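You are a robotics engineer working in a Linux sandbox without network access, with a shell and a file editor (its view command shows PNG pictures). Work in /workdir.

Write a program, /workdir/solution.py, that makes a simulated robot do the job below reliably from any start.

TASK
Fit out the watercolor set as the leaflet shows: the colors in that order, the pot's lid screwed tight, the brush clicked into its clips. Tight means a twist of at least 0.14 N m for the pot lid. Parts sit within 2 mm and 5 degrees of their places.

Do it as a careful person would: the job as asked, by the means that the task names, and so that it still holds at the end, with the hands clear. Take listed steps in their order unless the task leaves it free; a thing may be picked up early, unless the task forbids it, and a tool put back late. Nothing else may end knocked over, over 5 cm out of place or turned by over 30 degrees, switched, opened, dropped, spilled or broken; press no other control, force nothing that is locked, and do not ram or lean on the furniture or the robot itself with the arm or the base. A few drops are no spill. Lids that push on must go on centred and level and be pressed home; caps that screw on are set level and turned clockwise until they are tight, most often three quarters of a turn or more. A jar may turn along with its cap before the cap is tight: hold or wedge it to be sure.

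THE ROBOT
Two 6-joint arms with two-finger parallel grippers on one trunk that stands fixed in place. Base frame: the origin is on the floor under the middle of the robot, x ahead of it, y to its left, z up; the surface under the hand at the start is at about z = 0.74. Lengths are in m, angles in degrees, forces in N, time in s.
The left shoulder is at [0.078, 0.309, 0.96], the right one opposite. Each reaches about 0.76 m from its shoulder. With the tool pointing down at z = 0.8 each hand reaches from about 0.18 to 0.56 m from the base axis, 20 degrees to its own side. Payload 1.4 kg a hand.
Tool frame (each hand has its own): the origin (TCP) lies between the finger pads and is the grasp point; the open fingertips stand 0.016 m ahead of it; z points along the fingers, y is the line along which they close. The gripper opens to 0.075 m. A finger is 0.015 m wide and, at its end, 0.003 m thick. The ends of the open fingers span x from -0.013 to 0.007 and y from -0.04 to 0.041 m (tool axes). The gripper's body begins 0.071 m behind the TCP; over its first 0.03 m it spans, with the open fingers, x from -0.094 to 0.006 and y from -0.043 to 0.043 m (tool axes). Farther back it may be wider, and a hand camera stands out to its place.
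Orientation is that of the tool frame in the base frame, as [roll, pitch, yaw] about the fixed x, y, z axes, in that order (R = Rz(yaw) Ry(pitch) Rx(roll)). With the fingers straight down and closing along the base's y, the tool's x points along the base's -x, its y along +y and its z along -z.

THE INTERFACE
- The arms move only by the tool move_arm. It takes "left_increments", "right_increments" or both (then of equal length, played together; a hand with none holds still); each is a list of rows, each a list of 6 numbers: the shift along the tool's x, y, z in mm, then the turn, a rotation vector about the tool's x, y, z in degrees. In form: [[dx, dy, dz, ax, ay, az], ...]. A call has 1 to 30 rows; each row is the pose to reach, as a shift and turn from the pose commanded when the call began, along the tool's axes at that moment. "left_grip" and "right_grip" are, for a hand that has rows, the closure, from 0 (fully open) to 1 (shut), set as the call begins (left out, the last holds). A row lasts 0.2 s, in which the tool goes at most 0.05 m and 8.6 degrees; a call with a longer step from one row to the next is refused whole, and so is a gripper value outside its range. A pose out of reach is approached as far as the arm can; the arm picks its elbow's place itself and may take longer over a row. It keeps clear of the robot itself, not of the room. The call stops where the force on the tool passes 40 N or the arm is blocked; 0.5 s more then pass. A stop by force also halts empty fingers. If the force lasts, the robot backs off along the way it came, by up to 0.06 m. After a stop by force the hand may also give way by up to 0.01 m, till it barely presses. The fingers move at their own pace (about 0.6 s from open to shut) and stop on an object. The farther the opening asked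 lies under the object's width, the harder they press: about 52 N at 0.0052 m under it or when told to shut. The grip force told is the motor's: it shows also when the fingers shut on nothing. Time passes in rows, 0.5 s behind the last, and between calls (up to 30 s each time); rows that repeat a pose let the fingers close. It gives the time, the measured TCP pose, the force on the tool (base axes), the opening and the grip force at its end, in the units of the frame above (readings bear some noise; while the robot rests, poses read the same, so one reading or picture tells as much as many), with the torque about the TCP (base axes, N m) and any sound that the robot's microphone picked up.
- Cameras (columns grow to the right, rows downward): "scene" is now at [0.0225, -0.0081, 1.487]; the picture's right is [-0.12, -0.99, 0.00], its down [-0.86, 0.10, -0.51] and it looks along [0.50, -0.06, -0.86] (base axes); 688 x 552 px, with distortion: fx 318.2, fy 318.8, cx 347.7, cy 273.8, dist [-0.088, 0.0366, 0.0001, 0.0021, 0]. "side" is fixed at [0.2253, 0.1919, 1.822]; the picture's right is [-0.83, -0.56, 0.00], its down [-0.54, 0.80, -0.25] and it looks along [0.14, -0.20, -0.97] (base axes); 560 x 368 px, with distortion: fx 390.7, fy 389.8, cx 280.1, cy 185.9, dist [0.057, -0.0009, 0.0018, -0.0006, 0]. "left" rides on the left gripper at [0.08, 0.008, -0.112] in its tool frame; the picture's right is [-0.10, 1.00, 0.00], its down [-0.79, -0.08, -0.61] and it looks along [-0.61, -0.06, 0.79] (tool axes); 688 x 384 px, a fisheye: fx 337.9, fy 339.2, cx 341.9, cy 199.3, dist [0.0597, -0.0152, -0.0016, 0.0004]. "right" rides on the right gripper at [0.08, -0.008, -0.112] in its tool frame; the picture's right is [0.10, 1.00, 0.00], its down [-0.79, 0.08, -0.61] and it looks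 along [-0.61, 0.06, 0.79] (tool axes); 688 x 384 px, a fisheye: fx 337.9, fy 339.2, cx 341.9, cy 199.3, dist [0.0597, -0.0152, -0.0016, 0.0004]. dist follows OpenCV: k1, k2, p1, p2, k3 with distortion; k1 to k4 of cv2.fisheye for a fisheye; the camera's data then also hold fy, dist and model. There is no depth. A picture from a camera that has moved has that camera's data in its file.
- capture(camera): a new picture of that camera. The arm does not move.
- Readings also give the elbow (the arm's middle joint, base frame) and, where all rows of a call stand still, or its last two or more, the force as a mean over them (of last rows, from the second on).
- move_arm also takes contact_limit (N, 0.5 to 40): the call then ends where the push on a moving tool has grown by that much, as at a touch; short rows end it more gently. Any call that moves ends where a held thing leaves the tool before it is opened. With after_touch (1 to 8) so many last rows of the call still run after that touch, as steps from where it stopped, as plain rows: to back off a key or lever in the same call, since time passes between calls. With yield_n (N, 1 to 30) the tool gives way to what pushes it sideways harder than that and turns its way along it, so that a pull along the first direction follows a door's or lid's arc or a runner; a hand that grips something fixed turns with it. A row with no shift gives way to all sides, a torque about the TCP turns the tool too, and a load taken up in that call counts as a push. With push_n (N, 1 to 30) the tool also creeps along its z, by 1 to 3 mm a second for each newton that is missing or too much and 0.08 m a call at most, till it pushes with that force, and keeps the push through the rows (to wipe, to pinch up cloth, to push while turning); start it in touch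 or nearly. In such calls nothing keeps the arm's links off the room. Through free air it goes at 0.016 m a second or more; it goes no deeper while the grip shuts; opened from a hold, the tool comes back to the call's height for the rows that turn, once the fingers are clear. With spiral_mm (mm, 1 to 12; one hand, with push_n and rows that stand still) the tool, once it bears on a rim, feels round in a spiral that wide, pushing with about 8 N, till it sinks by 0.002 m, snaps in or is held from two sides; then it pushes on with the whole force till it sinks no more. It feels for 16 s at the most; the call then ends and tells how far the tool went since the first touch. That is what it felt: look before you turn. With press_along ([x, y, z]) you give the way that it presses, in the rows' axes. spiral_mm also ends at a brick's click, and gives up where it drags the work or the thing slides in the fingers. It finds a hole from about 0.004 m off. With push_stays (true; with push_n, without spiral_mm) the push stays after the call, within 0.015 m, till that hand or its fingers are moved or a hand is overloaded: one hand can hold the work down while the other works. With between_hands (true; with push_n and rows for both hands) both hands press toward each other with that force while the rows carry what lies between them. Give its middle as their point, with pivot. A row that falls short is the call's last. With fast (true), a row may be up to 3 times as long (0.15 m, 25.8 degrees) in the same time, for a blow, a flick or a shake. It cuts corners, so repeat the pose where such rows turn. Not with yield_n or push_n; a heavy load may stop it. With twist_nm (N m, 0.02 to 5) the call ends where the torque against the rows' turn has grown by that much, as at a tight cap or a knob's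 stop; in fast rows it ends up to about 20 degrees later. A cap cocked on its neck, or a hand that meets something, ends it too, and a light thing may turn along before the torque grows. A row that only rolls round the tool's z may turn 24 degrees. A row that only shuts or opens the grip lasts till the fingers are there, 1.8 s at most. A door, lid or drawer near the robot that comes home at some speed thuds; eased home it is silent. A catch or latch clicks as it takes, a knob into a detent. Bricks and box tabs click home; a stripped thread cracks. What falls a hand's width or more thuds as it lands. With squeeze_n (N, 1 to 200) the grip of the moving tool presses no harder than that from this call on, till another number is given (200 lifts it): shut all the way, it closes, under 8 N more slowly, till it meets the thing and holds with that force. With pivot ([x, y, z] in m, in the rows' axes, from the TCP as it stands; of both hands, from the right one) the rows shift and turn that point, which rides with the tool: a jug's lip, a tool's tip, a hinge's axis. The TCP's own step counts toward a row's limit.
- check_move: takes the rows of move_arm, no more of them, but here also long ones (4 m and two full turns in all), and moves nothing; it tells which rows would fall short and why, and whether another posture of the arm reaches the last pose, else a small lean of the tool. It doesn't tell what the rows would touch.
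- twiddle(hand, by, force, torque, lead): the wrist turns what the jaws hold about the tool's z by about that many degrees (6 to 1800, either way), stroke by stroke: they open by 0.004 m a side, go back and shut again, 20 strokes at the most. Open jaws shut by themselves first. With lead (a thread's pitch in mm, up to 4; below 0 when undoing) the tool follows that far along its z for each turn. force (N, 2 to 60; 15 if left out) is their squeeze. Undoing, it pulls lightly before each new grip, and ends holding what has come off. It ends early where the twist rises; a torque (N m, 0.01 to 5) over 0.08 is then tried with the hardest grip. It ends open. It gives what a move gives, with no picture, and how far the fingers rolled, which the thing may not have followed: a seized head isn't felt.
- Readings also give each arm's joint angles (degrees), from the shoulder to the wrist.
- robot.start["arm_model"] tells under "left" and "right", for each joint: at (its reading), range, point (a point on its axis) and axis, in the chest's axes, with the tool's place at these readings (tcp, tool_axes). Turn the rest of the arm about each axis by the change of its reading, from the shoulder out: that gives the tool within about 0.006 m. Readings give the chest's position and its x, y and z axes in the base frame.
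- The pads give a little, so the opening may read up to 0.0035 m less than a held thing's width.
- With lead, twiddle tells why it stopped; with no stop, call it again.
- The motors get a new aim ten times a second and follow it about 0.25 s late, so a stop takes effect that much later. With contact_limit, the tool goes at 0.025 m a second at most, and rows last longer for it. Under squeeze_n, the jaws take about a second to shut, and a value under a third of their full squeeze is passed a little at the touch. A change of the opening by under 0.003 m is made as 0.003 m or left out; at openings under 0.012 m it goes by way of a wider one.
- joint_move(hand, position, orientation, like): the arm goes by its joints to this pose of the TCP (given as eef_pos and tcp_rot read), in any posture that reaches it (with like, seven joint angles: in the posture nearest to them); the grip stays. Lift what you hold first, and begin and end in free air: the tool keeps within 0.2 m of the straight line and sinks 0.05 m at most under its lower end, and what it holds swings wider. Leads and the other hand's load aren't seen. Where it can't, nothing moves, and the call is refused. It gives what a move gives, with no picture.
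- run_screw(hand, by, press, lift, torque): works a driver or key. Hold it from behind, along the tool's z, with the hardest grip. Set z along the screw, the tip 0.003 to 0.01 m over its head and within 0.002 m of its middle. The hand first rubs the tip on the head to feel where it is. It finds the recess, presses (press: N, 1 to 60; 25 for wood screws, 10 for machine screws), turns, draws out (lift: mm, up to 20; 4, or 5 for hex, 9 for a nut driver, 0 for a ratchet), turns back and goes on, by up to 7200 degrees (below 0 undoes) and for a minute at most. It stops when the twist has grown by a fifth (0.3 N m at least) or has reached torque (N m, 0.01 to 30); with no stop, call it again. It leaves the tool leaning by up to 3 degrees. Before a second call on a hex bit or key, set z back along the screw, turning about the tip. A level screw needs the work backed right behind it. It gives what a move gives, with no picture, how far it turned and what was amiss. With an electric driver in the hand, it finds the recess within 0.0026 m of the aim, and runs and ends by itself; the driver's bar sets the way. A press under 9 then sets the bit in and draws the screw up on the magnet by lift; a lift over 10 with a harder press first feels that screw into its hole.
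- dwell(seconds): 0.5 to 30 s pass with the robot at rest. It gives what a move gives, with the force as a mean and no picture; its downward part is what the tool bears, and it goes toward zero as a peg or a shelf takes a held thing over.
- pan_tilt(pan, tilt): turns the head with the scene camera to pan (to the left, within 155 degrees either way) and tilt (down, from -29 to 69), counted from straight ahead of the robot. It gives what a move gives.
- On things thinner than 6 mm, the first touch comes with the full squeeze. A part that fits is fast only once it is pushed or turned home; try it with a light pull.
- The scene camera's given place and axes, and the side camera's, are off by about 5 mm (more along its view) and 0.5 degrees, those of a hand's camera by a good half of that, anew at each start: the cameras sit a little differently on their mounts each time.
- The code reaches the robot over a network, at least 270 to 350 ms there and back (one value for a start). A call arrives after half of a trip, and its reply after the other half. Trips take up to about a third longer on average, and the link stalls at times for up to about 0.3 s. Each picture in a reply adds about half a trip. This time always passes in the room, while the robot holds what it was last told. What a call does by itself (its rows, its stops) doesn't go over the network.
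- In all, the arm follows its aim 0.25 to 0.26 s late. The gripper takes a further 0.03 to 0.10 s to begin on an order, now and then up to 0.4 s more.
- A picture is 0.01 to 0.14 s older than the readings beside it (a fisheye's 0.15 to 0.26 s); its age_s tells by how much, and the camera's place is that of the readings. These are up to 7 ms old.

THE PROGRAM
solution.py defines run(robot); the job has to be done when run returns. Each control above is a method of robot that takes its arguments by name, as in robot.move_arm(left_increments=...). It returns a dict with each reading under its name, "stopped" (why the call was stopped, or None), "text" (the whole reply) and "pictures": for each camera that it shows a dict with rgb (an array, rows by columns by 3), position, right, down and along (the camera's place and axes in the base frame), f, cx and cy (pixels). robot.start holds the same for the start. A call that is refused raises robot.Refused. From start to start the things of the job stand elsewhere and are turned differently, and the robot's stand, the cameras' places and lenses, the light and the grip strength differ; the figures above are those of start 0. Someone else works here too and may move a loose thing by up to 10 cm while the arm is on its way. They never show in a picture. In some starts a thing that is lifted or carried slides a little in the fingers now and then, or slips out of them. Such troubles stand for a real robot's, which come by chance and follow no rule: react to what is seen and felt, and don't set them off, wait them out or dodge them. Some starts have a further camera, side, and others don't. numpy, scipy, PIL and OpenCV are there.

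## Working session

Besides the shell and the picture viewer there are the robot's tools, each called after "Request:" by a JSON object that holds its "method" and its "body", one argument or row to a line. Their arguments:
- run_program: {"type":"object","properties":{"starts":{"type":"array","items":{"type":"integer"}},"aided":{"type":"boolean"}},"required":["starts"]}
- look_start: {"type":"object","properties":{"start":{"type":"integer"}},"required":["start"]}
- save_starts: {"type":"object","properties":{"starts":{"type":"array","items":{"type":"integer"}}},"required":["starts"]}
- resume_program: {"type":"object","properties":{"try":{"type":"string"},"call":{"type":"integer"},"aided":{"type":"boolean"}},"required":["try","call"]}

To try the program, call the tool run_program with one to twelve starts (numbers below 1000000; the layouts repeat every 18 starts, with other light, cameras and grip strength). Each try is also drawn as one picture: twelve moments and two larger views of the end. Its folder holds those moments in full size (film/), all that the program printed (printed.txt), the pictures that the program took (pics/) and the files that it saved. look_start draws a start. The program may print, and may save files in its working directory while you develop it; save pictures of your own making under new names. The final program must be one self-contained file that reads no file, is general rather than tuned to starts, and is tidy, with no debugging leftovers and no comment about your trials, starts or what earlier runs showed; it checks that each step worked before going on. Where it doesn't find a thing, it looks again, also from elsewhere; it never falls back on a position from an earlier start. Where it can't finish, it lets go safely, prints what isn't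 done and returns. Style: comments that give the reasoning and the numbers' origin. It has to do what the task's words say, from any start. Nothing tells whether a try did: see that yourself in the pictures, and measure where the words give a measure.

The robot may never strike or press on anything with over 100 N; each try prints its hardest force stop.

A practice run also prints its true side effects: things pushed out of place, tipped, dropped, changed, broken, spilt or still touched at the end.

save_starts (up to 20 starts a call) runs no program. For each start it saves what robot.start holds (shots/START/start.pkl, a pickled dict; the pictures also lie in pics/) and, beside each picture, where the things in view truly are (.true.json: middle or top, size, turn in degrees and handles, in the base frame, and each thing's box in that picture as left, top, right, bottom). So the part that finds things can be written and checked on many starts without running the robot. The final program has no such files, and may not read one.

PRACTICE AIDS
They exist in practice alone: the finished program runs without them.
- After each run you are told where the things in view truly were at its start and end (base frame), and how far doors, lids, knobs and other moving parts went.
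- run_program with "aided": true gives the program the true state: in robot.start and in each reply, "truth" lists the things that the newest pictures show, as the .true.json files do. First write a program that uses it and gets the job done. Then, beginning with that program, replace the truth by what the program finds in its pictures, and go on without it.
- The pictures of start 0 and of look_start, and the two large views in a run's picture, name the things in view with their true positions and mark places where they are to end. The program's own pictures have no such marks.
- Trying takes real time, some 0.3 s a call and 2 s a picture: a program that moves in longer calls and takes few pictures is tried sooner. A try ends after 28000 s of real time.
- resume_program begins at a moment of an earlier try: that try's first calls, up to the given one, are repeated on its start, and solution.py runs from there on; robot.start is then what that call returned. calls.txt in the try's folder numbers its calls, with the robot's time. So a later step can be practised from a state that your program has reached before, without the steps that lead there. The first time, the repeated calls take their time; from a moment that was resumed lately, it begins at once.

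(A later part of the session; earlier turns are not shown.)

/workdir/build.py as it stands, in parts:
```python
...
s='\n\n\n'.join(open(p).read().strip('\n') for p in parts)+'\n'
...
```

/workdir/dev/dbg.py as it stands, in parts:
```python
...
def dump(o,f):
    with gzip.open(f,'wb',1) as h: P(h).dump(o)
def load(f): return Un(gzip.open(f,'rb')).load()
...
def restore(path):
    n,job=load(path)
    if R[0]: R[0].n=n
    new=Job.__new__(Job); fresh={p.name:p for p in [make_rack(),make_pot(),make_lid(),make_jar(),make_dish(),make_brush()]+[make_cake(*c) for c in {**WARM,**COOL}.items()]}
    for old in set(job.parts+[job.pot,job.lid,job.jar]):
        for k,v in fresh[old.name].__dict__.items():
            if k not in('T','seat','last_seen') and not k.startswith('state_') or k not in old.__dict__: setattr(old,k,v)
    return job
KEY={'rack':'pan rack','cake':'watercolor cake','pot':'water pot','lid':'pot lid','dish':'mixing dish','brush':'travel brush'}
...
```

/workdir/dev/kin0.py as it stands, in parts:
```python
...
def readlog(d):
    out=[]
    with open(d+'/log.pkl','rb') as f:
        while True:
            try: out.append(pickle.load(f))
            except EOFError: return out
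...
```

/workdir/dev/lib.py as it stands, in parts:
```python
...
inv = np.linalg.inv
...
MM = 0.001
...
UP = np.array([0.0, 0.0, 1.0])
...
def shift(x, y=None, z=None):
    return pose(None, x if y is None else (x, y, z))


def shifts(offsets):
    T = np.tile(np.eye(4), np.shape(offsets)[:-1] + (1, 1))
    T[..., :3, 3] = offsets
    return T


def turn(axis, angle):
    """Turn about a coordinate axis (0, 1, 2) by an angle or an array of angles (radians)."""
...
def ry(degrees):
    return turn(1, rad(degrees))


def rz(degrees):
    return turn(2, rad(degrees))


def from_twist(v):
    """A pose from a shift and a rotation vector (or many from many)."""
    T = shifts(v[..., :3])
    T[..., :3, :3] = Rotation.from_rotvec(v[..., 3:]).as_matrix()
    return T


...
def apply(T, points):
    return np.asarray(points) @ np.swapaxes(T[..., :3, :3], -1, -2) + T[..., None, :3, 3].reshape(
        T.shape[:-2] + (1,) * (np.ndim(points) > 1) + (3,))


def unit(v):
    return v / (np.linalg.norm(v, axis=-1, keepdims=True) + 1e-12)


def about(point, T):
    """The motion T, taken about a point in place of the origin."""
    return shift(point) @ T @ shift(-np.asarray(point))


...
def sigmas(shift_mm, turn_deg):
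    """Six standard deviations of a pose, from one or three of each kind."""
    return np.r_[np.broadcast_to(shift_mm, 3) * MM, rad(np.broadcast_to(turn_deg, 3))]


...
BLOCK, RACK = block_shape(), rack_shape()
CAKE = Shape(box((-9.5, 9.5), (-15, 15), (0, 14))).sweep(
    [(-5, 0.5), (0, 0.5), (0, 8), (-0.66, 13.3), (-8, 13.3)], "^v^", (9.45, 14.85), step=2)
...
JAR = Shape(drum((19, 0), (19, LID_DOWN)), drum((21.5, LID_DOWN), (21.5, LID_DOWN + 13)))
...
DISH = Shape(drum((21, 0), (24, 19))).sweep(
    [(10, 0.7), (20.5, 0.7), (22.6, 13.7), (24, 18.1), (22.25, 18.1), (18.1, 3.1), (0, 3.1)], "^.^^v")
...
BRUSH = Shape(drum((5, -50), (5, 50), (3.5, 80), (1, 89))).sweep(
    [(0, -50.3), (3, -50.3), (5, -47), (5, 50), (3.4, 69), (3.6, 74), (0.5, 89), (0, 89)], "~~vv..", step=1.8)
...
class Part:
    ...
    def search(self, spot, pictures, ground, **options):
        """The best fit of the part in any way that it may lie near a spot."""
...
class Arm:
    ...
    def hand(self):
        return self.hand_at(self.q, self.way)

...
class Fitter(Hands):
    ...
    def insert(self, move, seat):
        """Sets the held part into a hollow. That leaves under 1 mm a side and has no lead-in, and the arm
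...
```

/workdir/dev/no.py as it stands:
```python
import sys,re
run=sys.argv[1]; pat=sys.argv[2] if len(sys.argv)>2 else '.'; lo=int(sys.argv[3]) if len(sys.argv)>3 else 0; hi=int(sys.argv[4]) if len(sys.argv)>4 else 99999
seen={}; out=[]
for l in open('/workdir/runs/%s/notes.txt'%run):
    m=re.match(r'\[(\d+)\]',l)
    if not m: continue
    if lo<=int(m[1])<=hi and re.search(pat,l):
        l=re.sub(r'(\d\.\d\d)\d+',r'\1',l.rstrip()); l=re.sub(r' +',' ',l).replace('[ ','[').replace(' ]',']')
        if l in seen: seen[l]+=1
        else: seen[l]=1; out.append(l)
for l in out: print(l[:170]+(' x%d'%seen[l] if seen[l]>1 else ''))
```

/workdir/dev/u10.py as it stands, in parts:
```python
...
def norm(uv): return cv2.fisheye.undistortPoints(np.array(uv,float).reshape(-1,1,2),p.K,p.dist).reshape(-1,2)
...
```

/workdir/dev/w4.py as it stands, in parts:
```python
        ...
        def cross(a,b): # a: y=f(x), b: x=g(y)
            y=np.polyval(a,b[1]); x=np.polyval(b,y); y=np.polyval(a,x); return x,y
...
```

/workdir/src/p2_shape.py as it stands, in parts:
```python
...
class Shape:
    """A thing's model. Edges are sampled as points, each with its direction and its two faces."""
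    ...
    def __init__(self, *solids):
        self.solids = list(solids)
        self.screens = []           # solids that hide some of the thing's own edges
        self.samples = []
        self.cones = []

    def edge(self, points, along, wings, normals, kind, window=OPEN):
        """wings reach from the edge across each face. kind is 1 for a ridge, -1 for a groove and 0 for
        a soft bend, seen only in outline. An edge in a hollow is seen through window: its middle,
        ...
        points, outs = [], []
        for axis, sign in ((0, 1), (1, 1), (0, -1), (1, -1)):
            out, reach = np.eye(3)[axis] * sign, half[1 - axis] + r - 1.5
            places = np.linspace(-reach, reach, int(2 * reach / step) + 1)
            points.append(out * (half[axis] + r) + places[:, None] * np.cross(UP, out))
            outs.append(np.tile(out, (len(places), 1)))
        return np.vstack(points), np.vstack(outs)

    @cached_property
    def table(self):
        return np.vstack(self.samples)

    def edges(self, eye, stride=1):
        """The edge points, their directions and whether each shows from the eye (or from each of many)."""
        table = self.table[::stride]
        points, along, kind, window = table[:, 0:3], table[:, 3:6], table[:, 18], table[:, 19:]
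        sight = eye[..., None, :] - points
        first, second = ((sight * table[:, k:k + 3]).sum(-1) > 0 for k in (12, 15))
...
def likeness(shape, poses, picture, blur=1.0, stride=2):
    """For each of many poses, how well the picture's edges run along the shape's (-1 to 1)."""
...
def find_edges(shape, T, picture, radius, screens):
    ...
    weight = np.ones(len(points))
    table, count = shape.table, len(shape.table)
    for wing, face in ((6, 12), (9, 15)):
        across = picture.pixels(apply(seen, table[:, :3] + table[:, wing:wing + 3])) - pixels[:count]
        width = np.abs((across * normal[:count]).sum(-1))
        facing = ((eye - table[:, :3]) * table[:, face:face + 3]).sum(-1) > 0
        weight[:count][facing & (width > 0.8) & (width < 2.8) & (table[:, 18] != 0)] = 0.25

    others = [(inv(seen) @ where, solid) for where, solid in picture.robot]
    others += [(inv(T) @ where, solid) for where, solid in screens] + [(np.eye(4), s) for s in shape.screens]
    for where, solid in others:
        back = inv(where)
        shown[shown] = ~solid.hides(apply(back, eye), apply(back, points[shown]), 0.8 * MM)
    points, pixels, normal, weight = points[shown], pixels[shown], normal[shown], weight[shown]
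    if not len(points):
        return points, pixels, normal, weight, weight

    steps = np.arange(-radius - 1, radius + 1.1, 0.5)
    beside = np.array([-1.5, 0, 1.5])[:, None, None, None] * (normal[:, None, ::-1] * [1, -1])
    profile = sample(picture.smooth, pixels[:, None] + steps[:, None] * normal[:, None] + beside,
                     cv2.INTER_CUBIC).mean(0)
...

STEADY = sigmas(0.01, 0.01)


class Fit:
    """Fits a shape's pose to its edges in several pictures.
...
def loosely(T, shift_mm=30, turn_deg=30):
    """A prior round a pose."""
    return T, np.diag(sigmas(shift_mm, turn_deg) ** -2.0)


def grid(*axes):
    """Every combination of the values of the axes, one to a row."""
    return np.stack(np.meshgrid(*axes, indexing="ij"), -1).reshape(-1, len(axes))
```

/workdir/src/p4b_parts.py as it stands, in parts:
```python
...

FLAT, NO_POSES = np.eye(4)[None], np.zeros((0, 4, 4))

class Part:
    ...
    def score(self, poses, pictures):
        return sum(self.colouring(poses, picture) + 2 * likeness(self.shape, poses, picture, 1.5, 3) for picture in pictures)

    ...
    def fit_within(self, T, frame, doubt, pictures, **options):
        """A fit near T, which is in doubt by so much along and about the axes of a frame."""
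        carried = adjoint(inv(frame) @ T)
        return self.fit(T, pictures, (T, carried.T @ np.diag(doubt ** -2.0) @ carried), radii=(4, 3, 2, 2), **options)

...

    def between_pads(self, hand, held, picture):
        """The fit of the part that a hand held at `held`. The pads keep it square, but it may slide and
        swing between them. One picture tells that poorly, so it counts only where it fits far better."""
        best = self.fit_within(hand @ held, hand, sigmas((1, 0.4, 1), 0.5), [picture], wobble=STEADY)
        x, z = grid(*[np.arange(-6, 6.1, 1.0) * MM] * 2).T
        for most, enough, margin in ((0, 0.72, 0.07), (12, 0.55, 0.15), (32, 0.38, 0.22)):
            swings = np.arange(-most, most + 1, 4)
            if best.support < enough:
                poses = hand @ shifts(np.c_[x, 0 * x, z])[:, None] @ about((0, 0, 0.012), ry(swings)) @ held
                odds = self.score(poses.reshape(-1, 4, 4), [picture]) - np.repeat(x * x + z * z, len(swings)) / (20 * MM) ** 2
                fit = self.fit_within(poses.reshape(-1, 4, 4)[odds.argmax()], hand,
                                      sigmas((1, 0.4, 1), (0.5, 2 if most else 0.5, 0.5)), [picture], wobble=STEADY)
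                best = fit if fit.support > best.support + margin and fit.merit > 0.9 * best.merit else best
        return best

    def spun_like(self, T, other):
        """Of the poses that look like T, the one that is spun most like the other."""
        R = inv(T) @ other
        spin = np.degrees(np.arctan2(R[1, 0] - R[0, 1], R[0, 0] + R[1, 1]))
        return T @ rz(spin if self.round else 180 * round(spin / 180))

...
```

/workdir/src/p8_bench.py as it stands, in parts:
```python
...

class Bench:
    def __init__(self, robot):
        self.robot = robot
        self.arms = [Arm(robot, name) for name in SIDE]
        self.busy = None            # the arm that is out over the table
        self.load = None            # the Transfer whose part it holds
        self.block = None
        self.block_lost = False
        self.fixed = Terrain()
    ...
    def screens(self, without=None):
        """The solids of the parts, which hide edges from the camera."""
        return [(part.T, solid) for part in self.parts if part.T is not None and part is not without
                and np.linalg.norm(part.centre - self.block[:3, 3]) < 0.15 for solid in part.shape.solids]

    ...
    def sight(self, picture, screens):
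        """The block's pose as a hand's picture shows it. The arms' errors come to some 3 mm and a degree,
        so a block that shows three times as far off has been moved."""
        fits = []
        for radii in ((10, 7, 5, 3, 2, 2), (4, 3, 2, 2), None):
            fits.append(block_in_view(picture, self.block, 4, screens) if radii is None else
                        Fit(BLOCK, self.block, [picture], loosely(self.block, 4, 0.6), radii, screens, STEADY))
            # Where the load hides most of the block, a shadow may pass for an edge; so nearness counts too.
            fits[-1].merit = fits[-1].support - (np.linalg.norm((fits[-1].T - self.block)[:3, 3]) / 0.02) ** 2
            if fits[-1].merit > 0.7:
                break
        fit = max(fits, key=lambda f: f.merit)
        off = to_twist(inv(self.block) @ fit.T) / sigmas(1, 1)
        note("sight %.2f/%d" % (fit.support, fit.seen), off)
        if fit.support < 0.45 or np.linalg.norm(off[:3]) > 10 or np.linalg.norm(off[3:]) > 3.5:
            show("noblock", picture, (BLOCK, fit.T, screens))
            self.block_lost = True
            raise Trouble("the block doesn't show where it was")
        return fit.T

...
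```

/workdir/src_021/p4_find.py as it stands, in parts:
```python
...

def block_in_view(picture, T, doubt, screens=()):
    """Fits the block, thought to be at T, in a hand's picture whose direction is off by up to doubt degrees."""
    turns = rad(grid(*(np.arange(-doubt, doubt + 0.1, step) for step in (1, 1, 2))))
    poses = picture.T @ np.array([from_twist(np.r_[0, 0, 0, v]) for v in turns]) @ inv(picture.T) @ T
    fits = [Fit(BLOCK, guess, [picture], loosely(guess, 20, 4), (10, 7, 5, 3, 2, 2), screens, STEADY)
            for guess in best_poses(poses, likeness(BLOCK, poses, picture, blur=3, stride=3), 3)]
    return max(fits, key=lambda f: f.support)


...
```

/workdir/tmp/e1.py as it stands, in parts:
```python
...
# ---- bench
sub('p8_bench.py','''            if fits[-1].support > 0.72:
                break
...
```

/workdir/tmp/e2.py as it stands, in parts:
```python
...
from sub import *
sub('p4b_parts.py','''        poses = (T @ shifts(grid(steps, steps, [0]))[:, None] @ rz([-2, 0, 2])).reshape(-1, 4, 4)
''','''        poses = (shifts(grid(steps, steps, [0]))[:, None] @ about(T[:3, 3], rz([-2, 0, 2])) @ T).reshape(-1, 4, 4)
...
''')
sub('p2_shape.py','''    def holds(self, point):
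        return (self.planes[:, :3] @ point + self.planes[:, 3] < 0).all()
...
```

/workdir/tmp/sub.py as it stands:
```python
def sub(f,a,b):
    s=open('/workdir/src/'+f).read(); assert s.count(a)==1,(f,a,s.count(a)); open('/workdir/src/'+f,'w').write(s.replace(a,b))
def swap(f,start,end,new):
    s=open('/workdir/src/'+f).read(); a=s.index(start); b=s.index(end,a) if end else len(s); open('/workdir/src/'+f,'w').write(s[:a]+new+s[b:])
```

```bash
cd /workdir && python - <<'E'
import sys; sys.path.insert(0,'tmp')
from sub import *
sub('p2_shape.py','''        self.cones = []

''','''        self.cones = []
        self.guests = 0             # how many of the last edge points are those of things that lie on it

''')
sub('p2_shape.py','''    @cached_property
    def table(self):''','''    def bearing(self, things):
        """The shape with the uppermost edges of other shapes, at their poses, added to its own."""
        whole = Shape(*self.solids)
        whole.screens, whole.samples = self.screens, list(self.samples)
        for T, shape in things:
            top = shape.table[shape.table[:, 2] > shape.table[:, 2].max() - 0.1 * MM][::2]
            turned = (top[:, :18].reshape(-1, 6, 3) @ T[:3, :3].T).reshape(-1, 18)
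            turned[:, :3] += T[:3, 3]
            whole.samples.append(np.hstack([turned, top[:, 18:]]))
            whole.guests += len(top)
        return whole

    @cached_property
    def table(self):''')
sub('p2_shape.py','''    others = [(inv(seen) @ where, solid) for where, solid in picture.robot]''','''    # The places of things that lie on the shape are known less well, and they aren't to hide their own edges.
    guest = np.arange(len(points)) >= len(points) - shape.guests
    weight[guest] *= GW
    probes = points + guest[:, None] * 2 * MM * UP

    others = [(inv(seen) @ where, solid) for where, solid in picture.robot]''')
sub('p2_shape.py','apply(back, points[shown]), 0.8 * MM)','apply(back, probes[shown]), 0.8 * MM)')
sub('p2_shape.py','STEADY = sigmas(0.01, 0.01)','STEADY = sigmas(0.01, 0.01)\nGW = 0.6')
sub('p4_find.py','def block_in_view(picture, T, doubt, screens=()):','def block_in_view(picture, T, doubt, screens=(), shape=BLOCK):')
sub('p4_find.py','''fits = [Fit(BLOCK, guess, [picture], loosely(guess, 20, 4)''','''fits = [Fit(shape, guess, [picture], loosely(guess, 20, 4)''')
sub('p4_find.py','''likeness(BLOCK, poses, picture, blur=3, stride=3), 3)]''','''likeness(shape, poses, picture, blur=3, stride=3), 3)]''')
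sub('p8_bench.py','''        fits = []
        for radii in''','''        fits = []
        shape = BLOCK.bearing([(part.seat, part.shape) for part in self.parts
                               if part.T is not None and part.seat is not None and part.shape in GUESTS])
        for radii in''')
sub('p8_bench.py','block_in_view(picture, self.block, 4, screens) if radii is None','block_in_view(picture, self.block, 4, screens, shape) if radii is None')
sub('p8_bench.py','Fit(BLOCK, self.block, [picture], loosely','Fit(shape, self.block, [picture], loosely')
sub('p8_bench.py','class Bench:','GUESTS = (RACK, CAKE)\n\n\nclass Bench:')
E
python build.py; cat > dev/xs2.py <<'E'
"""sight benchmark: the held part's place in the block's frame against the truth"""
import sys; sys.path.insert(0,'/workdir/dev')
from dbg import *
import glob,re
lib.note=lambda *a:None; lib.show=lambda *a:None
class Z: n=0; last={}
R[0]=Z()
rows=[]
for d in sorted(glob.glob('runs/'+sys.argv[1])):
    N=open(d+'/notes.txt').read().split('\n'); cks=sorted(glob.glob(d+'/ck_*')); cur=None
    for l,l2 in zip(N,N[1:]):
        m=re.match(r'\[(\d+)\] (set|in clips) ',l)
        if not m or 'TRUE' not in l2: continue
        n=int(m[1]); name=re.search(r'TRUE (.*?) \[',l2)[1]
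        f=glob.glob(d+'/raw/%04d_%s.pkl'%(n,'clips' if name=='brush' else 'held'))
        ck=[c for c in cks if int(c[-8:-4])<=n][-1]
        if ck!=cur: job=restore(ck); cur=ck
        p,items,tr=load(f[0]); shape,T=items[0][:2]
        part=[q for q in job.parts+[job.jar] if q.name==name][0]
        for q in job.parts:
            if q.name==name and (name!='rack' or q.seat is None): q.T=None
        b=[t for t in tr if 'block' in t['name']]
        if not b: continue
        b=b[0]; B=shift(*b['centre'][:2],.74)@rz(b['yaw'])
        mid=(0,0,.023) if shape is JAR else (0,0,.0195) if shape is BRUSH else part.middle
        out=[]
        for g,w in CASES if 'CASES' in globals() else (((),1),((RACK,CAKE),.3),((RACK,CAKE),1),((RACK,),1),((RACK,CAKE,JAR,DISH),.6)):
            lib.GUESTS=g; lib.GW=w; sup=[0]
            lib.note=lambda s,*a: sup.__setitem__(0,float(s.split()[1].split('/')[0]))
            try: S=job.sight(p,job.screens()+[(T,s) for s in shape.solids])
            except Trouble: out.append([np.nan]*3+sup); continue
            est=apply(inv(S)@T,mid)
            c=[apply(inv(B),np.array(t['centre'])) for t in tr if KEY[name.split()[-1]]==t['name']]
            c=min(c,key=lambda c:np.linalg.norm(c-est))
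            out.append(list((est-c)*1e3)+sup)
        rows.append((d[5:],n,name,np.array(out)))
pickle.dump(rows,open('tmp/xs2_%s.pkl'%sys.argv[2],'wb'))
E
(OMP_NUM_THREADS=1 python dev/xs2.py '027_start[34][0-4]*' a & OMP_NUM_THREADS=1 python dev/xs2.py '027_start[34][5-9]*' b; wait) 2>&1 | tail; cat > dev/xs3.py <<'E'
import pickle,numpy as np
np.set_printoptions(precision=2,suppress=True,linewidth=200)
rows=pickle.load(open('tmp/xs2_a.pkl','rb'))+pickle.load(open('tmp/xs2_b.pkl','rb'))
for kind in ('cake','pot','dish','brush'):
    A=np.array([r[3] for r in rows if r[2].endswith(kind)]); print(kind,len(A))
    for k in range(A.shape[1]):
        a=A[:,k]; print('  ',k,'lost',np.isnan(a[:,0]).sum(),'mean',np.nanmean(a[:,:3],0),'sd',np.nanstd(a[:,:3],0),'max',np.nanmax(abs(a[:,:3]),0),'sup',np.percentile(a[:,3],[0,5,50]))
E
python dev/xs3.py
```

```text
2516 lines
cake 92
   0 lost 0 mean [ 0.23 -0.24  0.47] sd [1.51 0.78 1.56] max [3.55 3.6  6.15] sup [0.62 0.66 0.79]
   1 lost 0 mean [ 0.1  -0.23  0.51] sd [1.38 0.77 1.58] max [3.3  4.29 6.14] sup [0.57 0.62 0.73]
   2 lost 0 mean [ 0.06 -0.18  0.52] sd [1.39 0.85 1.57] max [3.32 4.91 6.13] sup [0.52 0.56 0.67]
   3 lost 0 mean [ 0.05 -0.21  0.54] sd [1.37 0.86 1.58] max [3.32 4.91 6.09] sup [0.55 0.57 0.71]
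   4 lost 0 mean [ 0.05 -0.19  0.52] sd [1.38 0.81 1.58] max [3.32 4.65 6.14] sup [0.55 0.59 0.7 ]
pot 18
   0 lost 0 mean [ 0.16 -0.22  0.79] sd [0.6  0.62 1.19] max [1.29 1.26 2.76] sup [0.68 0.71 0.8 ]
   1 lost 0 mean [ 0.19 -0.14  0.65] sd [0.58 0.6  1.13] max [1.29 1.24 2.25] sup [0.65 0.67 0.78]
   2 lost 0 mean [0.19 0.01 0.44] sd [0.54 0.69 0.97] max [1.29 1.4  1.94] sup [0.63 0.65 0.75]
   3 lost 0 mean [0.37 0.04 0.05] sd [0.75 0.81 1.77] max [2.4  1.62 6.22] sup [0.64 0.68 0.76]
   4 lost 0 mean [ 0.2  -0.04  0.5 ] sd [0.56 0.68 1.01] max [1.29 1.33 2.25] sup [0.64 0.66 0.76]
dish 13
   0 lost 0 mean [ 0.12 -1.28  2.24] sd [0.44 2.09 1.3 ] max [0.93 4.58 4.5 ] sup [0.79 0.79 0.84]
   1 lost 0 mean [ 0.22 -1.27  2.18] sd [0.33 2.08 1.26] max [0.84 4.59 4.61] sup [0.69 0.7  0.79]
   2 lost 0 mean [ 0.26 -1.29  2.17] sd [0.33 2.03 1.33] max [0.84 4.61 4.74] sup [0.59 0.64 0.73]
   3 lost 0 mean [ 0.1  -1.35  2.35] sd [0.47 2.04 1.33] max [0.84 4.59 4.63] sup [0.64 0.69 0.77]
   4 lost 0 mean [ 0.19 -1.24  2.17] sd [0.41 2.08 1.31] max [0.84 4.6  4.67] sup [0.64 0.66 0.74]
brush 29
   0 lost 0 mean [ 1.89 -0.05 -3.5 ] sd [2.56 1.39 2.78] max [ 5.04  5.6  13.23] sup [0.58 0.74 0.84]
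   1 lost 0 mean [ 1.66  0.51 -2.34] sd [1.81 0.65 3.35] max [ 4.33  1.41 13.41] sup [0.66 0.7  0.77]
   2 lost 0 mean [ 1.51  0.27 -2.68] sd [1.79 0.98 2.88] max [ 3.75  3.75 11.24] sup [0.59 0.6  0.7 ]
   3 lost 1 mean [ 2.16  0.18 -2.5 ] sd [1.93 1.06 2.98] max [ 5.73  2.59 13.17] sup [0.38 0.54 0.79]
   4 lost 0 mean [ 1.61  0.31 -2.46] sd [1.74 0.96 2.9 ] max [ 3.83  3.72 11.14] sup [0.62 0.63 0.72]
```

```bash
cd /workdir && sed -i "s/'clips' if name=='brush' else 'held'/'held'/; s/        rows.append((d\[5:\],n,name,np.array(out)))/        rows.append((d[5:],n,name,np.array(out),unit(apply(inv(S),p.T[:3,3])-est),c*1e3))/" dev/xs2.py && sed -i "s/^rows=\[\]/rows=[]; CASES=(((),1),((RACK,CAKE),.5))/" dev/xs2.py && (OMP_NUM_THREADS=1 python dev/xs2.py '027_start[34][0-4]*' a & OMP_NUM_THREADS=1 python dev/xs2.py '027_start[34][5-9]*' b; wait) 2>&1 | tail; python dev/xs3.py | tail -3; python - <<'E'
import pickle,numpy as np
np.set_printoptions(precision=1,suppress=True,linewidth=200)
rows=pickle.load(open('/workdir/tmp/xs2_a.pkl','rb'))+pickle.load(open('/workdir/tmp/xs2_b.pkl','rb'))
for r in rows:
    e=r[3][1,:3]; al=e@r[4]
    if np.linalg.norm(e)>3 or r[2]=='brush': print(r[0][-2:],r[1],r[2],r[3][0,:3],e,'along %.1f across %.1f'%(al,np.linalg.norm(e-al*r[4])),r[4],'z %.0f'%r[5][2])
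for k in('cake','pot','dish'):
    E=np.array([[r[3][1,:3]@r[4],np.linalg.norm(np.cross(r[3][1,:3],r[4]))] for r in rows if r[2].endswith(k)]); print(k,E.mean(0),E.std(0))
E
```

```text
brush 29
   0 lost 0 mean [ 1.83  0.05 -3.5 ] sd [2.17 1.44 2.64] max [4.79 5.39 9.94] sup [0.58 0.74 0.84]
   1 lost 0 mean [ 1.55  0.44 -2.35] sd [1.44 0.71 1.26] max [3.66 1.65 5.25] sup [0.64 0.65 0.75]
41 183 yellow cake [ 0.5 -0.5  1.1] [-2.3 -0.9  1.9] along -0.4 across 3.1 [ 0.8 -0.1  0.7] z 28
41 586 brush [-0.4  0.7 -0.8] [-0.1  0.1 -1.9] along -1.5 across 1.2 [0.6 0.  0.8] z 29
42 654 brush [ 2.7  0.6 -2. ] [ 2.4  0.7 -1.9] along -2.9 across 1.0 [-0.6 -0.   0.8] z 31
42 663 brush [ 3.2  0.5 -5.1] [ 2.2  0.9 -2.8] along -3.6 across 0.7 [-0.6 -0.   0.8] z 34
42 670 brush [ 4.4  1.1 -2.7] [ 3.   1.1 -2.7] along -4.0 across 1.3 [-0.6 -0.   0.8] z 30
42 675 brush [ 4.   0.5 -3.1] [ 2.8  0.5 -2.3] along -3.5 across 1.0 [-0.6 -0.   0.8] z 34
42 685 brush [ 2.8  0.7 -4.4] [ 2.8  0.9 -4.4] along -5.3 across 0.7 [-0.6 -0.   0.8] z 31
42 692 brush [ 3.9  0.6 -7.1] [ 2.7  1.  -4.4] along -5.2 across 0.8 [-0.6 -0.   0.8] z 34
42 696 brush [ 4.8  0.5 -7.4] [ 3.7  1.  -4.5] along -5.8 across 1.0 [-0.6 -0.   0.8] z 33
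42 706 brush [ 4.   0.8 -5. ] [ 2.7  0.7 -4.9] along -5.6 across 0.8 [-0.6 -0.   0.8] z 37
42 716 brush [ 4.5  0.8 -7.7] [ 3.5  1.1 -5.3] along -6.3 across 0.8 [-0.6 -0.1  0.8] z 33
42 781 brush [ 4.4  1.4 -3. ] [ 3.1  1.4 -2.3] along -3.7 across 1.8 [-0.6 -0.   0.8] z 31
42 785 brush [ 4.1  0.3 -5.1] [ 3.2  0.7 -2.5] along -3.9 across 1.3 [-0.6 -0.   0.8] z 30
42 795 brush [ 4.1  1.3 -2.7] [ 2.9  1.3 -2.3] along -3.6 across 1.6 [-0.6 -0.   0.8] z 33
42 807 brush [ 2.6  0.7 -2.5] [ 2.3  0.6 -2.4] along -3.3 across 0.8 [-0.6 -0.   0.8] z 29
42 814 brush [ 4.1  1.5 -3.5] [ 2.9  1.4 -3. ] along -4.2 across 1.4 [-0.6 -0.1  0.8] z 29
43 284 pink cake [-0.7  0.5  1.1] [-1.8  0.1  2.5] along 2.8 across 1.1 [-0.2 -0.1  1. ] z 28
43 350 blue cake [-2.2  0.1  3.2] [-2.2  0.3  3.2] along 3.0 across 2.4 [-1.   0.   0.3] z 28
43 674 brush [ 1.2 -0.2 -2.2] [-0.1 -0.1 -2.1] along -1.7 across 1.3 [0.6 0.1 0.8] z 30
44 244 pink cake [ 1.9 -0.4  3.1] [ 1.2 -0.6  3.6] along 3.9 across 0.5 [ 0.3 -0.1  1. ] z 28
44 250 pink cake [ 1.9 -0.8  4.3] [ 1.5 -0.8  4.6] along 4.8 across 0.6 [ 0.3 -0.1  1. ] z 28
44 256 pink cake [ 2.  -0.4  4.8] [ 1.5 -0.5  5.1] along 5.4 across 0.3 [ 0.2 -0.1  1. ] z 28
44 262 pink cake [ 2.6 -0.9  5.7] [ 2.1 -0.9  6. ] along 6.4 across 0.7 [ 0.2 -0.1  1. ] z 28
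44 558 dish [ 0.1 -3.3  2.8] [ 0.1 -3.3  2.9] along 4.2 across 1.1 [ 0.  -0.6  0.8] z 23
44 564 dish [-0.3 -4.1  3.9] [-0.3 -4.2  3.9] along 5.5 across 1.4 [ 0.1 -0.6  0.8] z 27
44 570 dish [ 0.2 -4.6  4.5] [ 0.2 -4.6  4.6] along 6.4 across 1.4 [ 0.1 -0.5  0.8] z 27
44 576 dish [ 0.3 -3.9  3.9] [ 0.6 -3.8  3.3] along 4.8 across 1.6 [ 0.1 -0.5  0.9] z 23
44 646 brush [ 0.2 -0.5 -1.5] [-0.4 -0.6 -1.9] along -1.8 across 1.0 [0.6 0.1 0.8] z 29
37 296 purple cake [ 0.9 -3.6 -4.5] [ 2.  -4.4 -4. ] along 4.5 across 4.3 [ 0.1 -1.   0. ] z 36
37 373 blue cake [3.3 0.2 1.1] [3.3 0.1 1.1] along 3.5 across 0.3 [0.9 0.  0.4] z 35
37 712 brush [ 0.3 -0.3 -1.1] [ 0.3 -0.4 -1.3] along -0.9 across 1.1 [0.6 0.  0.8] z 29
39 636 brush [-1.4 -2.9 -8.8] [-0.  -1.2 -2.4] along -2.2 across 1.5 [-0.5  0.1  0.9] z 30
39 642 brush [-0.1  0.6 -0.7] [ 0.5  0.4 -0.8] along -0.9 across 0.6 [-0.5  0.2  0.9] z 37
39 680 brush [-1.9 -5.4  0.3] [ 1.   0.5 -1.7] along -1.9 across 0.8 [-0.4  0.1  0.9] z 34
39 685 brush [-1.8 -0.9 -5.1] [ 1.4  0.5 -1.9] along -2.3 across 0.9 [-0.4  0.2  0.9] z 29
39 697 brush [-0.7 -2.8 -9.9] [ 0.5  0.2 -1.6] along -1.6 across 0.6 [-0.4  0.2  0.9] z 36
39 703 brush [ 1.1  0.9 -2.6] [ 0.2 -1.6 -0.6] along -0.9 across 1.5 [-0.4  0.2  0.9] z 46
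39 733 brush [-0.2  0.2 -0.4] [-0.3  0.1 -0.7] along -0.7 across 0.2 [0.5 0.2 0.9] z 30
39 740 brush [ 0.1  0.5 -0.7] [ 0.1  0.5 -0.7] along -0.5 across 0.7 [0.5 0.2 0.9] z 36
39 744 brush [-0.5  0.9 -0.4] [-0.5  0.8 -0.6] along -0.6 across 1.0 [0.4 0.2 0.9] z 33
47 468 dish [ 0.1 -1.5  3.2] [ 0.2 -1.4  3. ] along 3.3 across 0.5 [ 0.  -0.6  0.8] z 22
47 492 brush [ 0.5  0.  -2.1] [-0.7  0.2 -1.8] along -1.8 across 0.6 [0.6 0.  0.8] z 29
48 749 brush [ 2.9 -0.5 -4.3] [ 2.7  0.  -2.6] along -3.6 across 1.2 [-0.5 -0.   0.9] z 35
49 396 brown cake [-0.4  0.7 -6.2] [-0.5  0.8 -6.1] along -6.2 across 0.3 [ 0.1 -0.1  1. ] z 39
cake [1.2 0.8] [1.7 0.6]
pot [0.5 0.8] [1.1 0.4]
dish [2.9 0.9] [1.7 0.5]
```

```bash
cd /workdir && python - <<'E'
import sys; sys.path.insert(0,'tmp')
from sub import *
swap('p4b_parts.py','    def between_pads(','    def spun_like(','''    def between_pads(self, hand, held, picture):
        """The fit of the part that a hand held at `held`. The pads keep it square, but it may slide and
        swing between them. One picture tells that poorly, so it counts only where it fits far better.
        Worst told is the depth: blur alone makes a part look 5 mm nearer or farther."""
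        x, _, z = apply(held, self.middle) - apply(inv(hand), picture.T[:3, 3])
        sight = hand @ turn(1, np.arctan2(x, z))
        best = self.fit_within(hand @ held, sight, sigmas((1, 0.4, SA), 0.5), [picture], wobble=STEADY)
        x, z = grid(*[np.arange(-6, 6.1, 1.0) * MM] * 2).T
        for most, enough, margin in ((0, 0.72, 0.07), (12, 0.55, 0.15), (32, 0.38, 0.22)):
            swings = np.arange(-most, most + 1, 4)
            if best.support < enough:
                poses = sight @ shifts(np.c_[x, 0 * x, z * SZ])[:, None] @ inv(sight) @ hand @ about((0, 0, 0.012), ry(swings)) @ held
                odds = self.score(poses.reshape(-1, 4, 4), [picture]) - np.repeat(x * x + z * z, len(swings)) / (20 * MM) ** 2
                fit = self.fit_within(poses.reshape(-1, 4, 4)[odds.argmax()], sight,
                                      sigmas((1, 0.4, SA), (0.5, 2 if most else 0.5, 0.5)), [picture], wobble=STEADY)
                best = fit if fit.support > best.support + margin and fit.merit > 0.9 * best.merit else best
        return best

''')
sub('p4b_parts.py','FLAT, NO_POSES =','SA, SZ = 0.3, 0\nFLAT, NO_POSES =')
sub('p2_shape.py','GW = 0.6','GW = 0.5')
E
python build.py; cat > dev/xs4.py <<'E'
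"""in-hand chain benchmark"""
import sys; sys.path.insert(0,'/workdir/dev')
from dbg import *
import glob,re
lib.note=lambda *a:None; lib.show=lambda *a:None
class Z: n=0; last={}
R[0]=Z()
CASES=eval(sys.argv[3]); rows=[]
for d in sorted(glob.glob('runs/'+sys.argv[1])):
    N=open(d+'/notes.txt').read().split('\n'); cks=sorted(glob.glob(d+'/ck_*')); cur=None; fresh=False; helds=None
    for l,l2 in zip(N,N[1:]):
        m=re.match(r'\[(\d+)\] (set|in clips|closed|in hand|PLAN|MARK tighten) ?(.*)',l)
        if not m: continue
        n=int(m[1])
        if m[2]=='PLAN': name,side=re.match(r'(.*?) (left|right)',m[3]).groups(); continue
        if m[2]=='MARK tighten': name='closed pot'; continue
        if m[2]=='closed': fresh=True; continue
        ck=[c for c in cks if int(c[-8:-4])<=n][-1]
        if ck!=cur: job=restore(ck); cur=ck
        part=[q for q in job.parts+[job.jar] if q.name==name][0]
        if m[2]=='in hand':
            p,items,tr=load(d+'/raw/%04d_held.pkl'%n); T=items[0][1]
            arm=min(job.arms,key=lambda a:abs(a.green-p.green).sum()); hand=p.T@inv(arm.lens)
            if fresh:
                tw=np.array(re.search(r'\[(.*)\]',m[3])[1].split(),float)*sigmas(1,1)
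                helds=[inv(from_twist(tw))@inv(hand)@T]*len(CASES); fresh=False; k=0
            k+=1; sups=[]
            for i,(lib.SA,lib.SZ) in enumerate(CASES):
                f=part.between_pads(hand,helds[i],p); sups.append(f.support)
                if f.support>.36: helds[i]=part.spun_like(inv(hand)@f.T,helds[i])
            continue
        if 'TRUE' not in l2: continue
        for q in job.parts:
            if q.name==name and (name!='rack' or q.seat is None): q.T=None
        b=[t for t in tr if 'block' in t['name']]
        if not b: continue
        b=b[0]; B=shift(*b['centre'][:2],.74)@rz(b['yaw']); shape=part.shape
        mid=(0,0,.023) if shape is JAR else (0,0,.0195) if shape is BRUSH else part.middle
        try: S=job.sight(p,job.screens()+[(T,s) for s in shape.solids])
        except Trouble: continue
        est=np.array([apply(inv(S)@U,mid) for U in [T]+[hand@h for h in helds]])
        c=[apply(inv(B),np.array(t['centre'])) for t in tr if KEY[name.split()[-1]]==t['name']]
        c=min(c,key=lambda c:np.linalg.norm(c-est[0]))
        rows.append((d[5:],n,name,(est-c)*1e3,unit(apply(inv(S),p.T[:3,3])-c),c*1e3,k,np.array(sups)))
pickle.dump(rows,open('tmp/xs2_%s.pkl'%sys.argv[2],'wb'))
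E
cat > dev/xs5.py <<'E'
import pickle,numpy as np,sys
np.set_printoptions(precision=2,suppress=True,linewidth=200)
rows=pickle.load(open('tmp/xs2_a.pkl','rb'))+pickle.load(open('tmp/xs2_b.pkl','rb'))
for kind in ('rack','cake','pot','dish','brush'):
    Rr=[r for r in rows if r[2].endswith(kind)]; A=np.array([r[3] for r in Rr]); V=np.array([r[4] for r in Rr]); print(kind,len(A))
    for k in range(A.shape[1]):
        a=A[:,k]; al=(a*V).sum(1); print('  ',k,'rms',np.sqrt((a**2).mean(0)),'along %.1f sd %.1f max %.1f'%(al.mean(),al.std(),abs(al).max()),'sup',np.percentile([r[7][k-1] for r in Rr],[0,5,50]) if k else '')
E
C='((1,1),(.5,0),(.25,0),(.1,0))'; time (OMP_NUM_THREADS=1 python dev/xs4.py '027_start[345][0-3]*' a "$C" & OMP_NUM_THREADS=1 python dev/xs4.py '027_start[34][4-9]*' b "$C"; wait) 2>&1 | tail; python dev/xs5.py
```

```text
2520 lines
Traceback (most recent call last):
  File "/workdir/dev/xs4.py", line 20, in <module>
    part=[q for q in job.parts+[job.jar] if q.name==name][0]
                                                    ^^^^
NameError: name 'name' is not defined
real	0m54.281s
user	0m54.128s
sys	0m0.434s
Traceback (most recent call last):
  File "/workdir/dev/xs5.py", line 5, in <module>
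    Rr=[r for r in rows if r[2].endswith(kind)]; A=np.array([r[3] for r in Rr]); V=np.array([r[4] for r in Rr]); print(kind,len(A))
                                                   ~~~~~~~~^^^^^^^^^^^^^^^^^^^^
ValueError: setting an array element with a sequence. The requested array has an inhomogeneous shape after 1 dimensions. The detected shape was (26,) + inhomogeneous part.
```

```bash
cd /workdir && sed -i 's/(set|in clips|closed|in hand|PLAN|MARK tighten)/(set(?= )|in clips|closed|in hand|PLAN|MARK tighten)/' dev/xs4.py; C='((1,1),(.5,0),(.25,0),(.1,0))'; time (OMP_NUM_THREADS=1 python dev/xs4.py '027_start[345][0-3]*' a "$C" & OMP_NUM_THREADS=1 python dev/xs4.py '027_start[34][4-9]*' b "$C"; wait) 2>&1 | tail; python dev/xs5.py
```

```text
rack 27
   0 rms [0.85 0.68 1.  ] along 0.4 sd 1.0 max 2.6 sup 
   1 rms [0.85 0.68 1.  ] along 0.4 sd 1.0 max 2.6 sup [0.42 0.54 0.64]
   2 rms [0.69 0.67 1.13] along 0.0 sd 1.1 max 2.1 sup [0.43 0.52 0.63]
   3 rms [0.62 0.71 1.11] along -0.2 sd 1.0 max 2.1 sup [0.4  0.51 0.63]
   4 rms [0.57 0.76 1.16] along -0.4 sd 1.0 max 2.2 sup [0.38 0.49 0.63]
cake 108
   0 rms [1.31 0.9  1.6 ] along 1.2 sd 1.6 max 6.4 sup 
   1 rms [1.36 0.82 1.58] along 1.3 sd 1.5 max 6.2 sup [0.39 0.47 0.6 ]
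   2 rms [1.19 0.84 1.29] along 1.2 sd 1.1 max 4.7 sup [0.37 0.48 0.59]
   3 rms [1.15 0.82 1.28] along 1.1 sd 1.1 max 4.8 sup [0.37 0.46 0.59]
   4 rms [1.13 0.82 1.28] along 1.1 sd 1.2 max 4.9 sup [0.38 0.47 0.59]
pot 21
   0 rms [0.62 0.85 1.23] along 0.2 sd 1.2 max 2.8 sup 
   1 rms [0.6  0.78 1.18] along 0.3 sd 1.2 max 2.3 sup [0.64 0.66 0.78]
   2 rms [0.62 0.91 1.39] along 0.0 sd 1.4 max 2.8 sup [0.51 0.56 0.78]
   3 rms [0.66 0.92 1.45] along -0.1 sd 1.5 max 3.2 sup [0.5  0.56 0.78]
   4 rms [0.69 0.91 1.45] along -0.1 sd 1.5 max 3.2 sup [0.5  0.56 0.78]
dish 14
   0 rms [0.47 2.34 2.47] along 2.8 sd 1.8 max 6.4 sup 
   1 rms [0.47 2.33 2.46] along 2.8 sd 1.7 max 6.4 sup [0.4  0.41 0.57]
   2 rms [0.4  1.45 1.73] along 1.6 sd 1.4 max 4.6 sup [0.44 0.46 0.55]
   3 rms [0.34 1.45 0.67] along 0.6 sd 0.8 max 1.9 sup [0.3  0.33 0.52]
   4 rms [0.33 1.44 0.72] along 0.4 sd 0.9 max 1.8 sup [0.3  0.3  0.52]
brush 31
   0 rms [2.05 0.83 2.61] along -2.8 sd 1.7 max 6.3 sup 
   1 rms [2.05 0.82 2.6 ] along -2.8 sd 1.7 max 6.3 sup [0.63 0.64 0.69]
   2 rms [1.92 0.81 2.31] along -2.3 sd 1.8 max 5.6 sup [0.63 0.64 0.68]
   3 rms [1.92 0.8  2.27] along -2.3 sd 1.8 max 5.4 sup [0.63 0.64 0.67]
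   4 rms [1.92 0.8  2.3 ] along -2.3 sd 1.8 max 5.5 sup [0.63 0.64 0.67]
real	1m3.513s
user	1m56.160s
sys	0m0.572s
```

```bash
cd /workdir && cat > dev/tz.py <<'E'
import sys; sys.path.insert(0,'/workdir/dev')
import kin0,numpy as np
L=kin0.readlog('/workdir/runs/'+sys.argv[1]); last=None
for name,kw,r in L[1:]:
    if int(sys.argv[2])<=r['n']<=int(sys.argv[3]) and name=='capture' and r.get('truth'):
        b=[t for t in r['truth'] if 'block' in t['name']]
        if not b: continue
        s=' '.join('%s(%d,%d,%d|%d)'%(t['name'][-4:],*np.round(np.array(t['centre'])*1e3),t['tilt']) for t in r['truth'] if any(k in t['name'] for k in sys.argv[4].split(',')) and 'board' not in t['name'] and np.hypot(*(np.array(t['centre'])-b[0]['centre'])[:2])<float(sys.argv[5] if len(sys.argv)>5 else .13))
        if s!=last: print(r['n'],s)
        last=s
E
python dev/tz.py 027_start49 363 444 cake,rack | sed 's/cake(609[^)]*)//g'; grep -h "inspect brush" runs/02[37]_*/notes.txt | awk '{print $NF}' | tr '\n' ' '; python dev/no.py 027_start49 "costs|level|insert" 363 420
```

```text
363 rack(549,53,759|0) rack(609,54,759|0)     cake(549,90,768|0) cake(549,68,771|18) cake(549,40,768|0)
375 rack(549,53,759|0) rack(609,54,759|0)     cake(549,90,768|0) cake(549,68,771|18) cake(549,40,768|0) cake(559,18,799|18)
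378 rack(549,53,759|0) rack(609,54,759|0)     cake(549,90,768|0) cake(549,68,771|19) cake(549,41,769|3) cake(549,15,769|1)
381 rack(549,53,759|0) rack(609,54,759|0)     cake(549,90,768|0) cake(549,68,771|20) cake(549,39,771|24) cake(553,18,780|18)
384 rack(549,53,759|0) rack(609,54,759|0)     cake(549,90,768|0) cake(549,68,771|21) cake(550,45,772|21) cake(549,15,769|2)
387 rack(549,53,759|0) rack(609,54,759|0)     cake(549,90,768|0) cake(549,68,771|21) cake(549,46,771|25) cake(553,23,776|19)
390 rack(549,53,759|0) rack(609,54,759|0)     cake(549,90,768|0) cake(549,68,771|21) cake(549,45,771|24) cake(550,15,775|2)
393 rack(549,53,759|0) rack(609,54,759|0)     cake(549,90,768|0) cake(549,68,771|21) cake(549,45,771|24) cake(553,21,779|18)
396 rack(549,53,759|0) rack(609,54,759|0)     cake(549,90,768|0) cake(549,68,771|21) cake(549,45,771|24) cake(550,14,779|3)
400 rack(549,53,759|0) rack(609,54,759|0)     cake(549,90,768|0) cake(549,68,771|21) cake(549,45,771|24) cake(439,24,783|1)
406 rack(549,53,759|0) rack(609,54,759|0)     cake(549,90,768|0) cake(549,68,771|21) cake(549,45,771|24) cake(444,29,747|0)
417 rack(549,53,759|0) rack(609,54,759|0)     cake(549,90,768|0) cake(549,68,771|21) cake(549,45,771|24) cake(554,23,785|18)
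420 rack(549,53,759|0) rack(609,54,759|0)     cake(549,90,768|0) cake(549,68,771|20) cake(549,45,771|24) cake(549,15,768|0)
425 rack(549,53,759|0) rack(609,54,759|0)     cake(549,90,768|0) cake(549,68,771|20) cake(549,45,771|24) cake(549,16,768|0)
754.5 753.6 753.3 754.8 754.8 753.6 738.4 737.5 754.6 752.0 734.7 736.5 754.2 754.2 755.2 751.4 753.5 [373] costs [99. 2.3 104.3 105. 102.6 5.7 11.8 12.1]
[373] insert (1, -1) 1
[377] level [-1.1 0.6 -0.2 0. -0.2 0.2] [-5.3, 2.0, 1.8]
[379] insert (1, -1) 1
[383] level [-1.7 0.5 3.2 -0.7 0.2 0.2] [-5.0, 1.5, 0.1]
[385] insert (1, -1) 1
[389] level [-0.6 -0.9 4.8 -0.9 0.3 0.1] [-4.8, 0.4, 0.0]
[391] insert (1, -1) 1
[395] level [-1.6 -0.9 7.7 -1.1 0.3 -0.2] [-6.0, 1.5, 0.1]
[414] costs [99. 0.8 99. 3.8 102.6 4.5 102.6 6.8]
[414] insert (1, -1) 1
[419] level [-1.2 -1.6 -0.7 0.1 0.6 0.4] [-4.4, 2.1, 0.5]
```

```bash
cd /workdir && cat > dev/xk.py <<'E'
"""which seated cakes were knocked, and by what"""
import sys,glob,re; sys.path.insert(0,'/workdir/dev')
import kin0,numpy as np
for d in sorted(glob.glob('runs/'+sys.argv[1])):
    L=kin0.readlog(d); N=open(d+'/notes.txt').read().split('\n'); state={}
    for name,kw,r in L[1:]:
        if name!='capture' or not r.get('truth'): continue
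        b=[t for t in r['truth'] if 'block' in t['name']]
        if not b: continue
        a=np.radians(b[0]['yaw']); Rm=np.array([[np.cos(a),np.sin(a)],[-np.sin(a),np.cos(a)]])
        C=[t for t in r['truth'] if 'cake' in t['name']]
        last=[l for l in N if 'PLAN' in l and int(l[1:l.index(']')])<r['n']][-1:]
        for t in C:
            p=Rm@(np.array(t['centre'])-b[0]['centre'])[:2]*1e3; z=t['centre'][2]*1e3
            i=round((p[0]+75.2)/24.95); j=round((43.9-p[1])/60)
            if not(0<=i<4 and 0<=j<2) or abs(p[1]-43.9+60*j)>8 or z>776 or not last: continue
            nm='yellow orange red pink purple blue green brown'.split()[4*j+i]; ok=z<769.6 and t['tilt']<5
            if state.get(nm) and not ok and nm not in last[0]:
                print(d[5:],r['n'],nm,'z %d tilt %d'%(z,t['tilt']),last[0][:60],[l for l in N if ('costs' in l or 'insert' in l) and int(l[1:l.index(']')])<r['n']][-2:])
            state[nm]=ok
E
python dev/xk.py '02[37]*' | cut -c1-250; grep -h "PLAN.*cake.*last" runs/027*/notes.txt | awk '{print $7,$10}' | sort | uniq -c | tr '\n' ';'; python dev/xt.py '027*' cake,rack,pot,dish | cut -c1-170 | tail -45
```

```text
023_start1 526 orange z 772 tilt 16 [490] PLAN red cake right w 30 lean 42 42 cost 4.5 last ['[456] insert (-1, -1) 1 [inf inf inf 2.1 inf inf inf 2. ]', '[501] insert (-1, -1) 1 [inf inf inf 2.1 inf inf inf 2.1]']
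023_start1 560 orange z 771 tilt 15 [535] PLAN red cake right w 30 lean 42 42 cost 4.5 last ['[501] insert (-1, -1) 1 [inf inf inf 2.1 inf inf inf 2.1]', '[547] insert (-1, -1) 1 [inf inf inf 1.2 inf inf inf 1.1]']
023_start1 729 red z 772 tilt 16 [694] PLAN pink cake right w 30 lean 42 42 cost 2.4 last ['[657] insert (-1, -1) 1 [inf inf inf 1.2 inf inf inf 1.1]', '[704] insert (-1, -1) 1 [inf inf inf 0.8 inf inf inf 0.7]']
027_start49 352 blue z 771 tilt 18 [335] PLAN green cake left w 30 lean 33 30 cost 3.2 last ['[344] insert (1, -1) 1', '[350] insert (1, -1) 1']
027_start49 381 green z 771 tilt 24 [363] PLAN brown cake left w 30 lean 30 30 cost 2.6 last ['[373] insert (1, -1) 1', '[379] insert (1, -1) 1']
      1 19 20;      2 19 30;     10 19 36;      1 19 45;      6 30 0;      2 30 1;     12 30 10;     15 30 16;      5 30 20;      4 30 24;      6 30 30;      4 30 36;      3 30 41;      3 30 45;      2 30 49;      3 30 52;     15 30 8;
```

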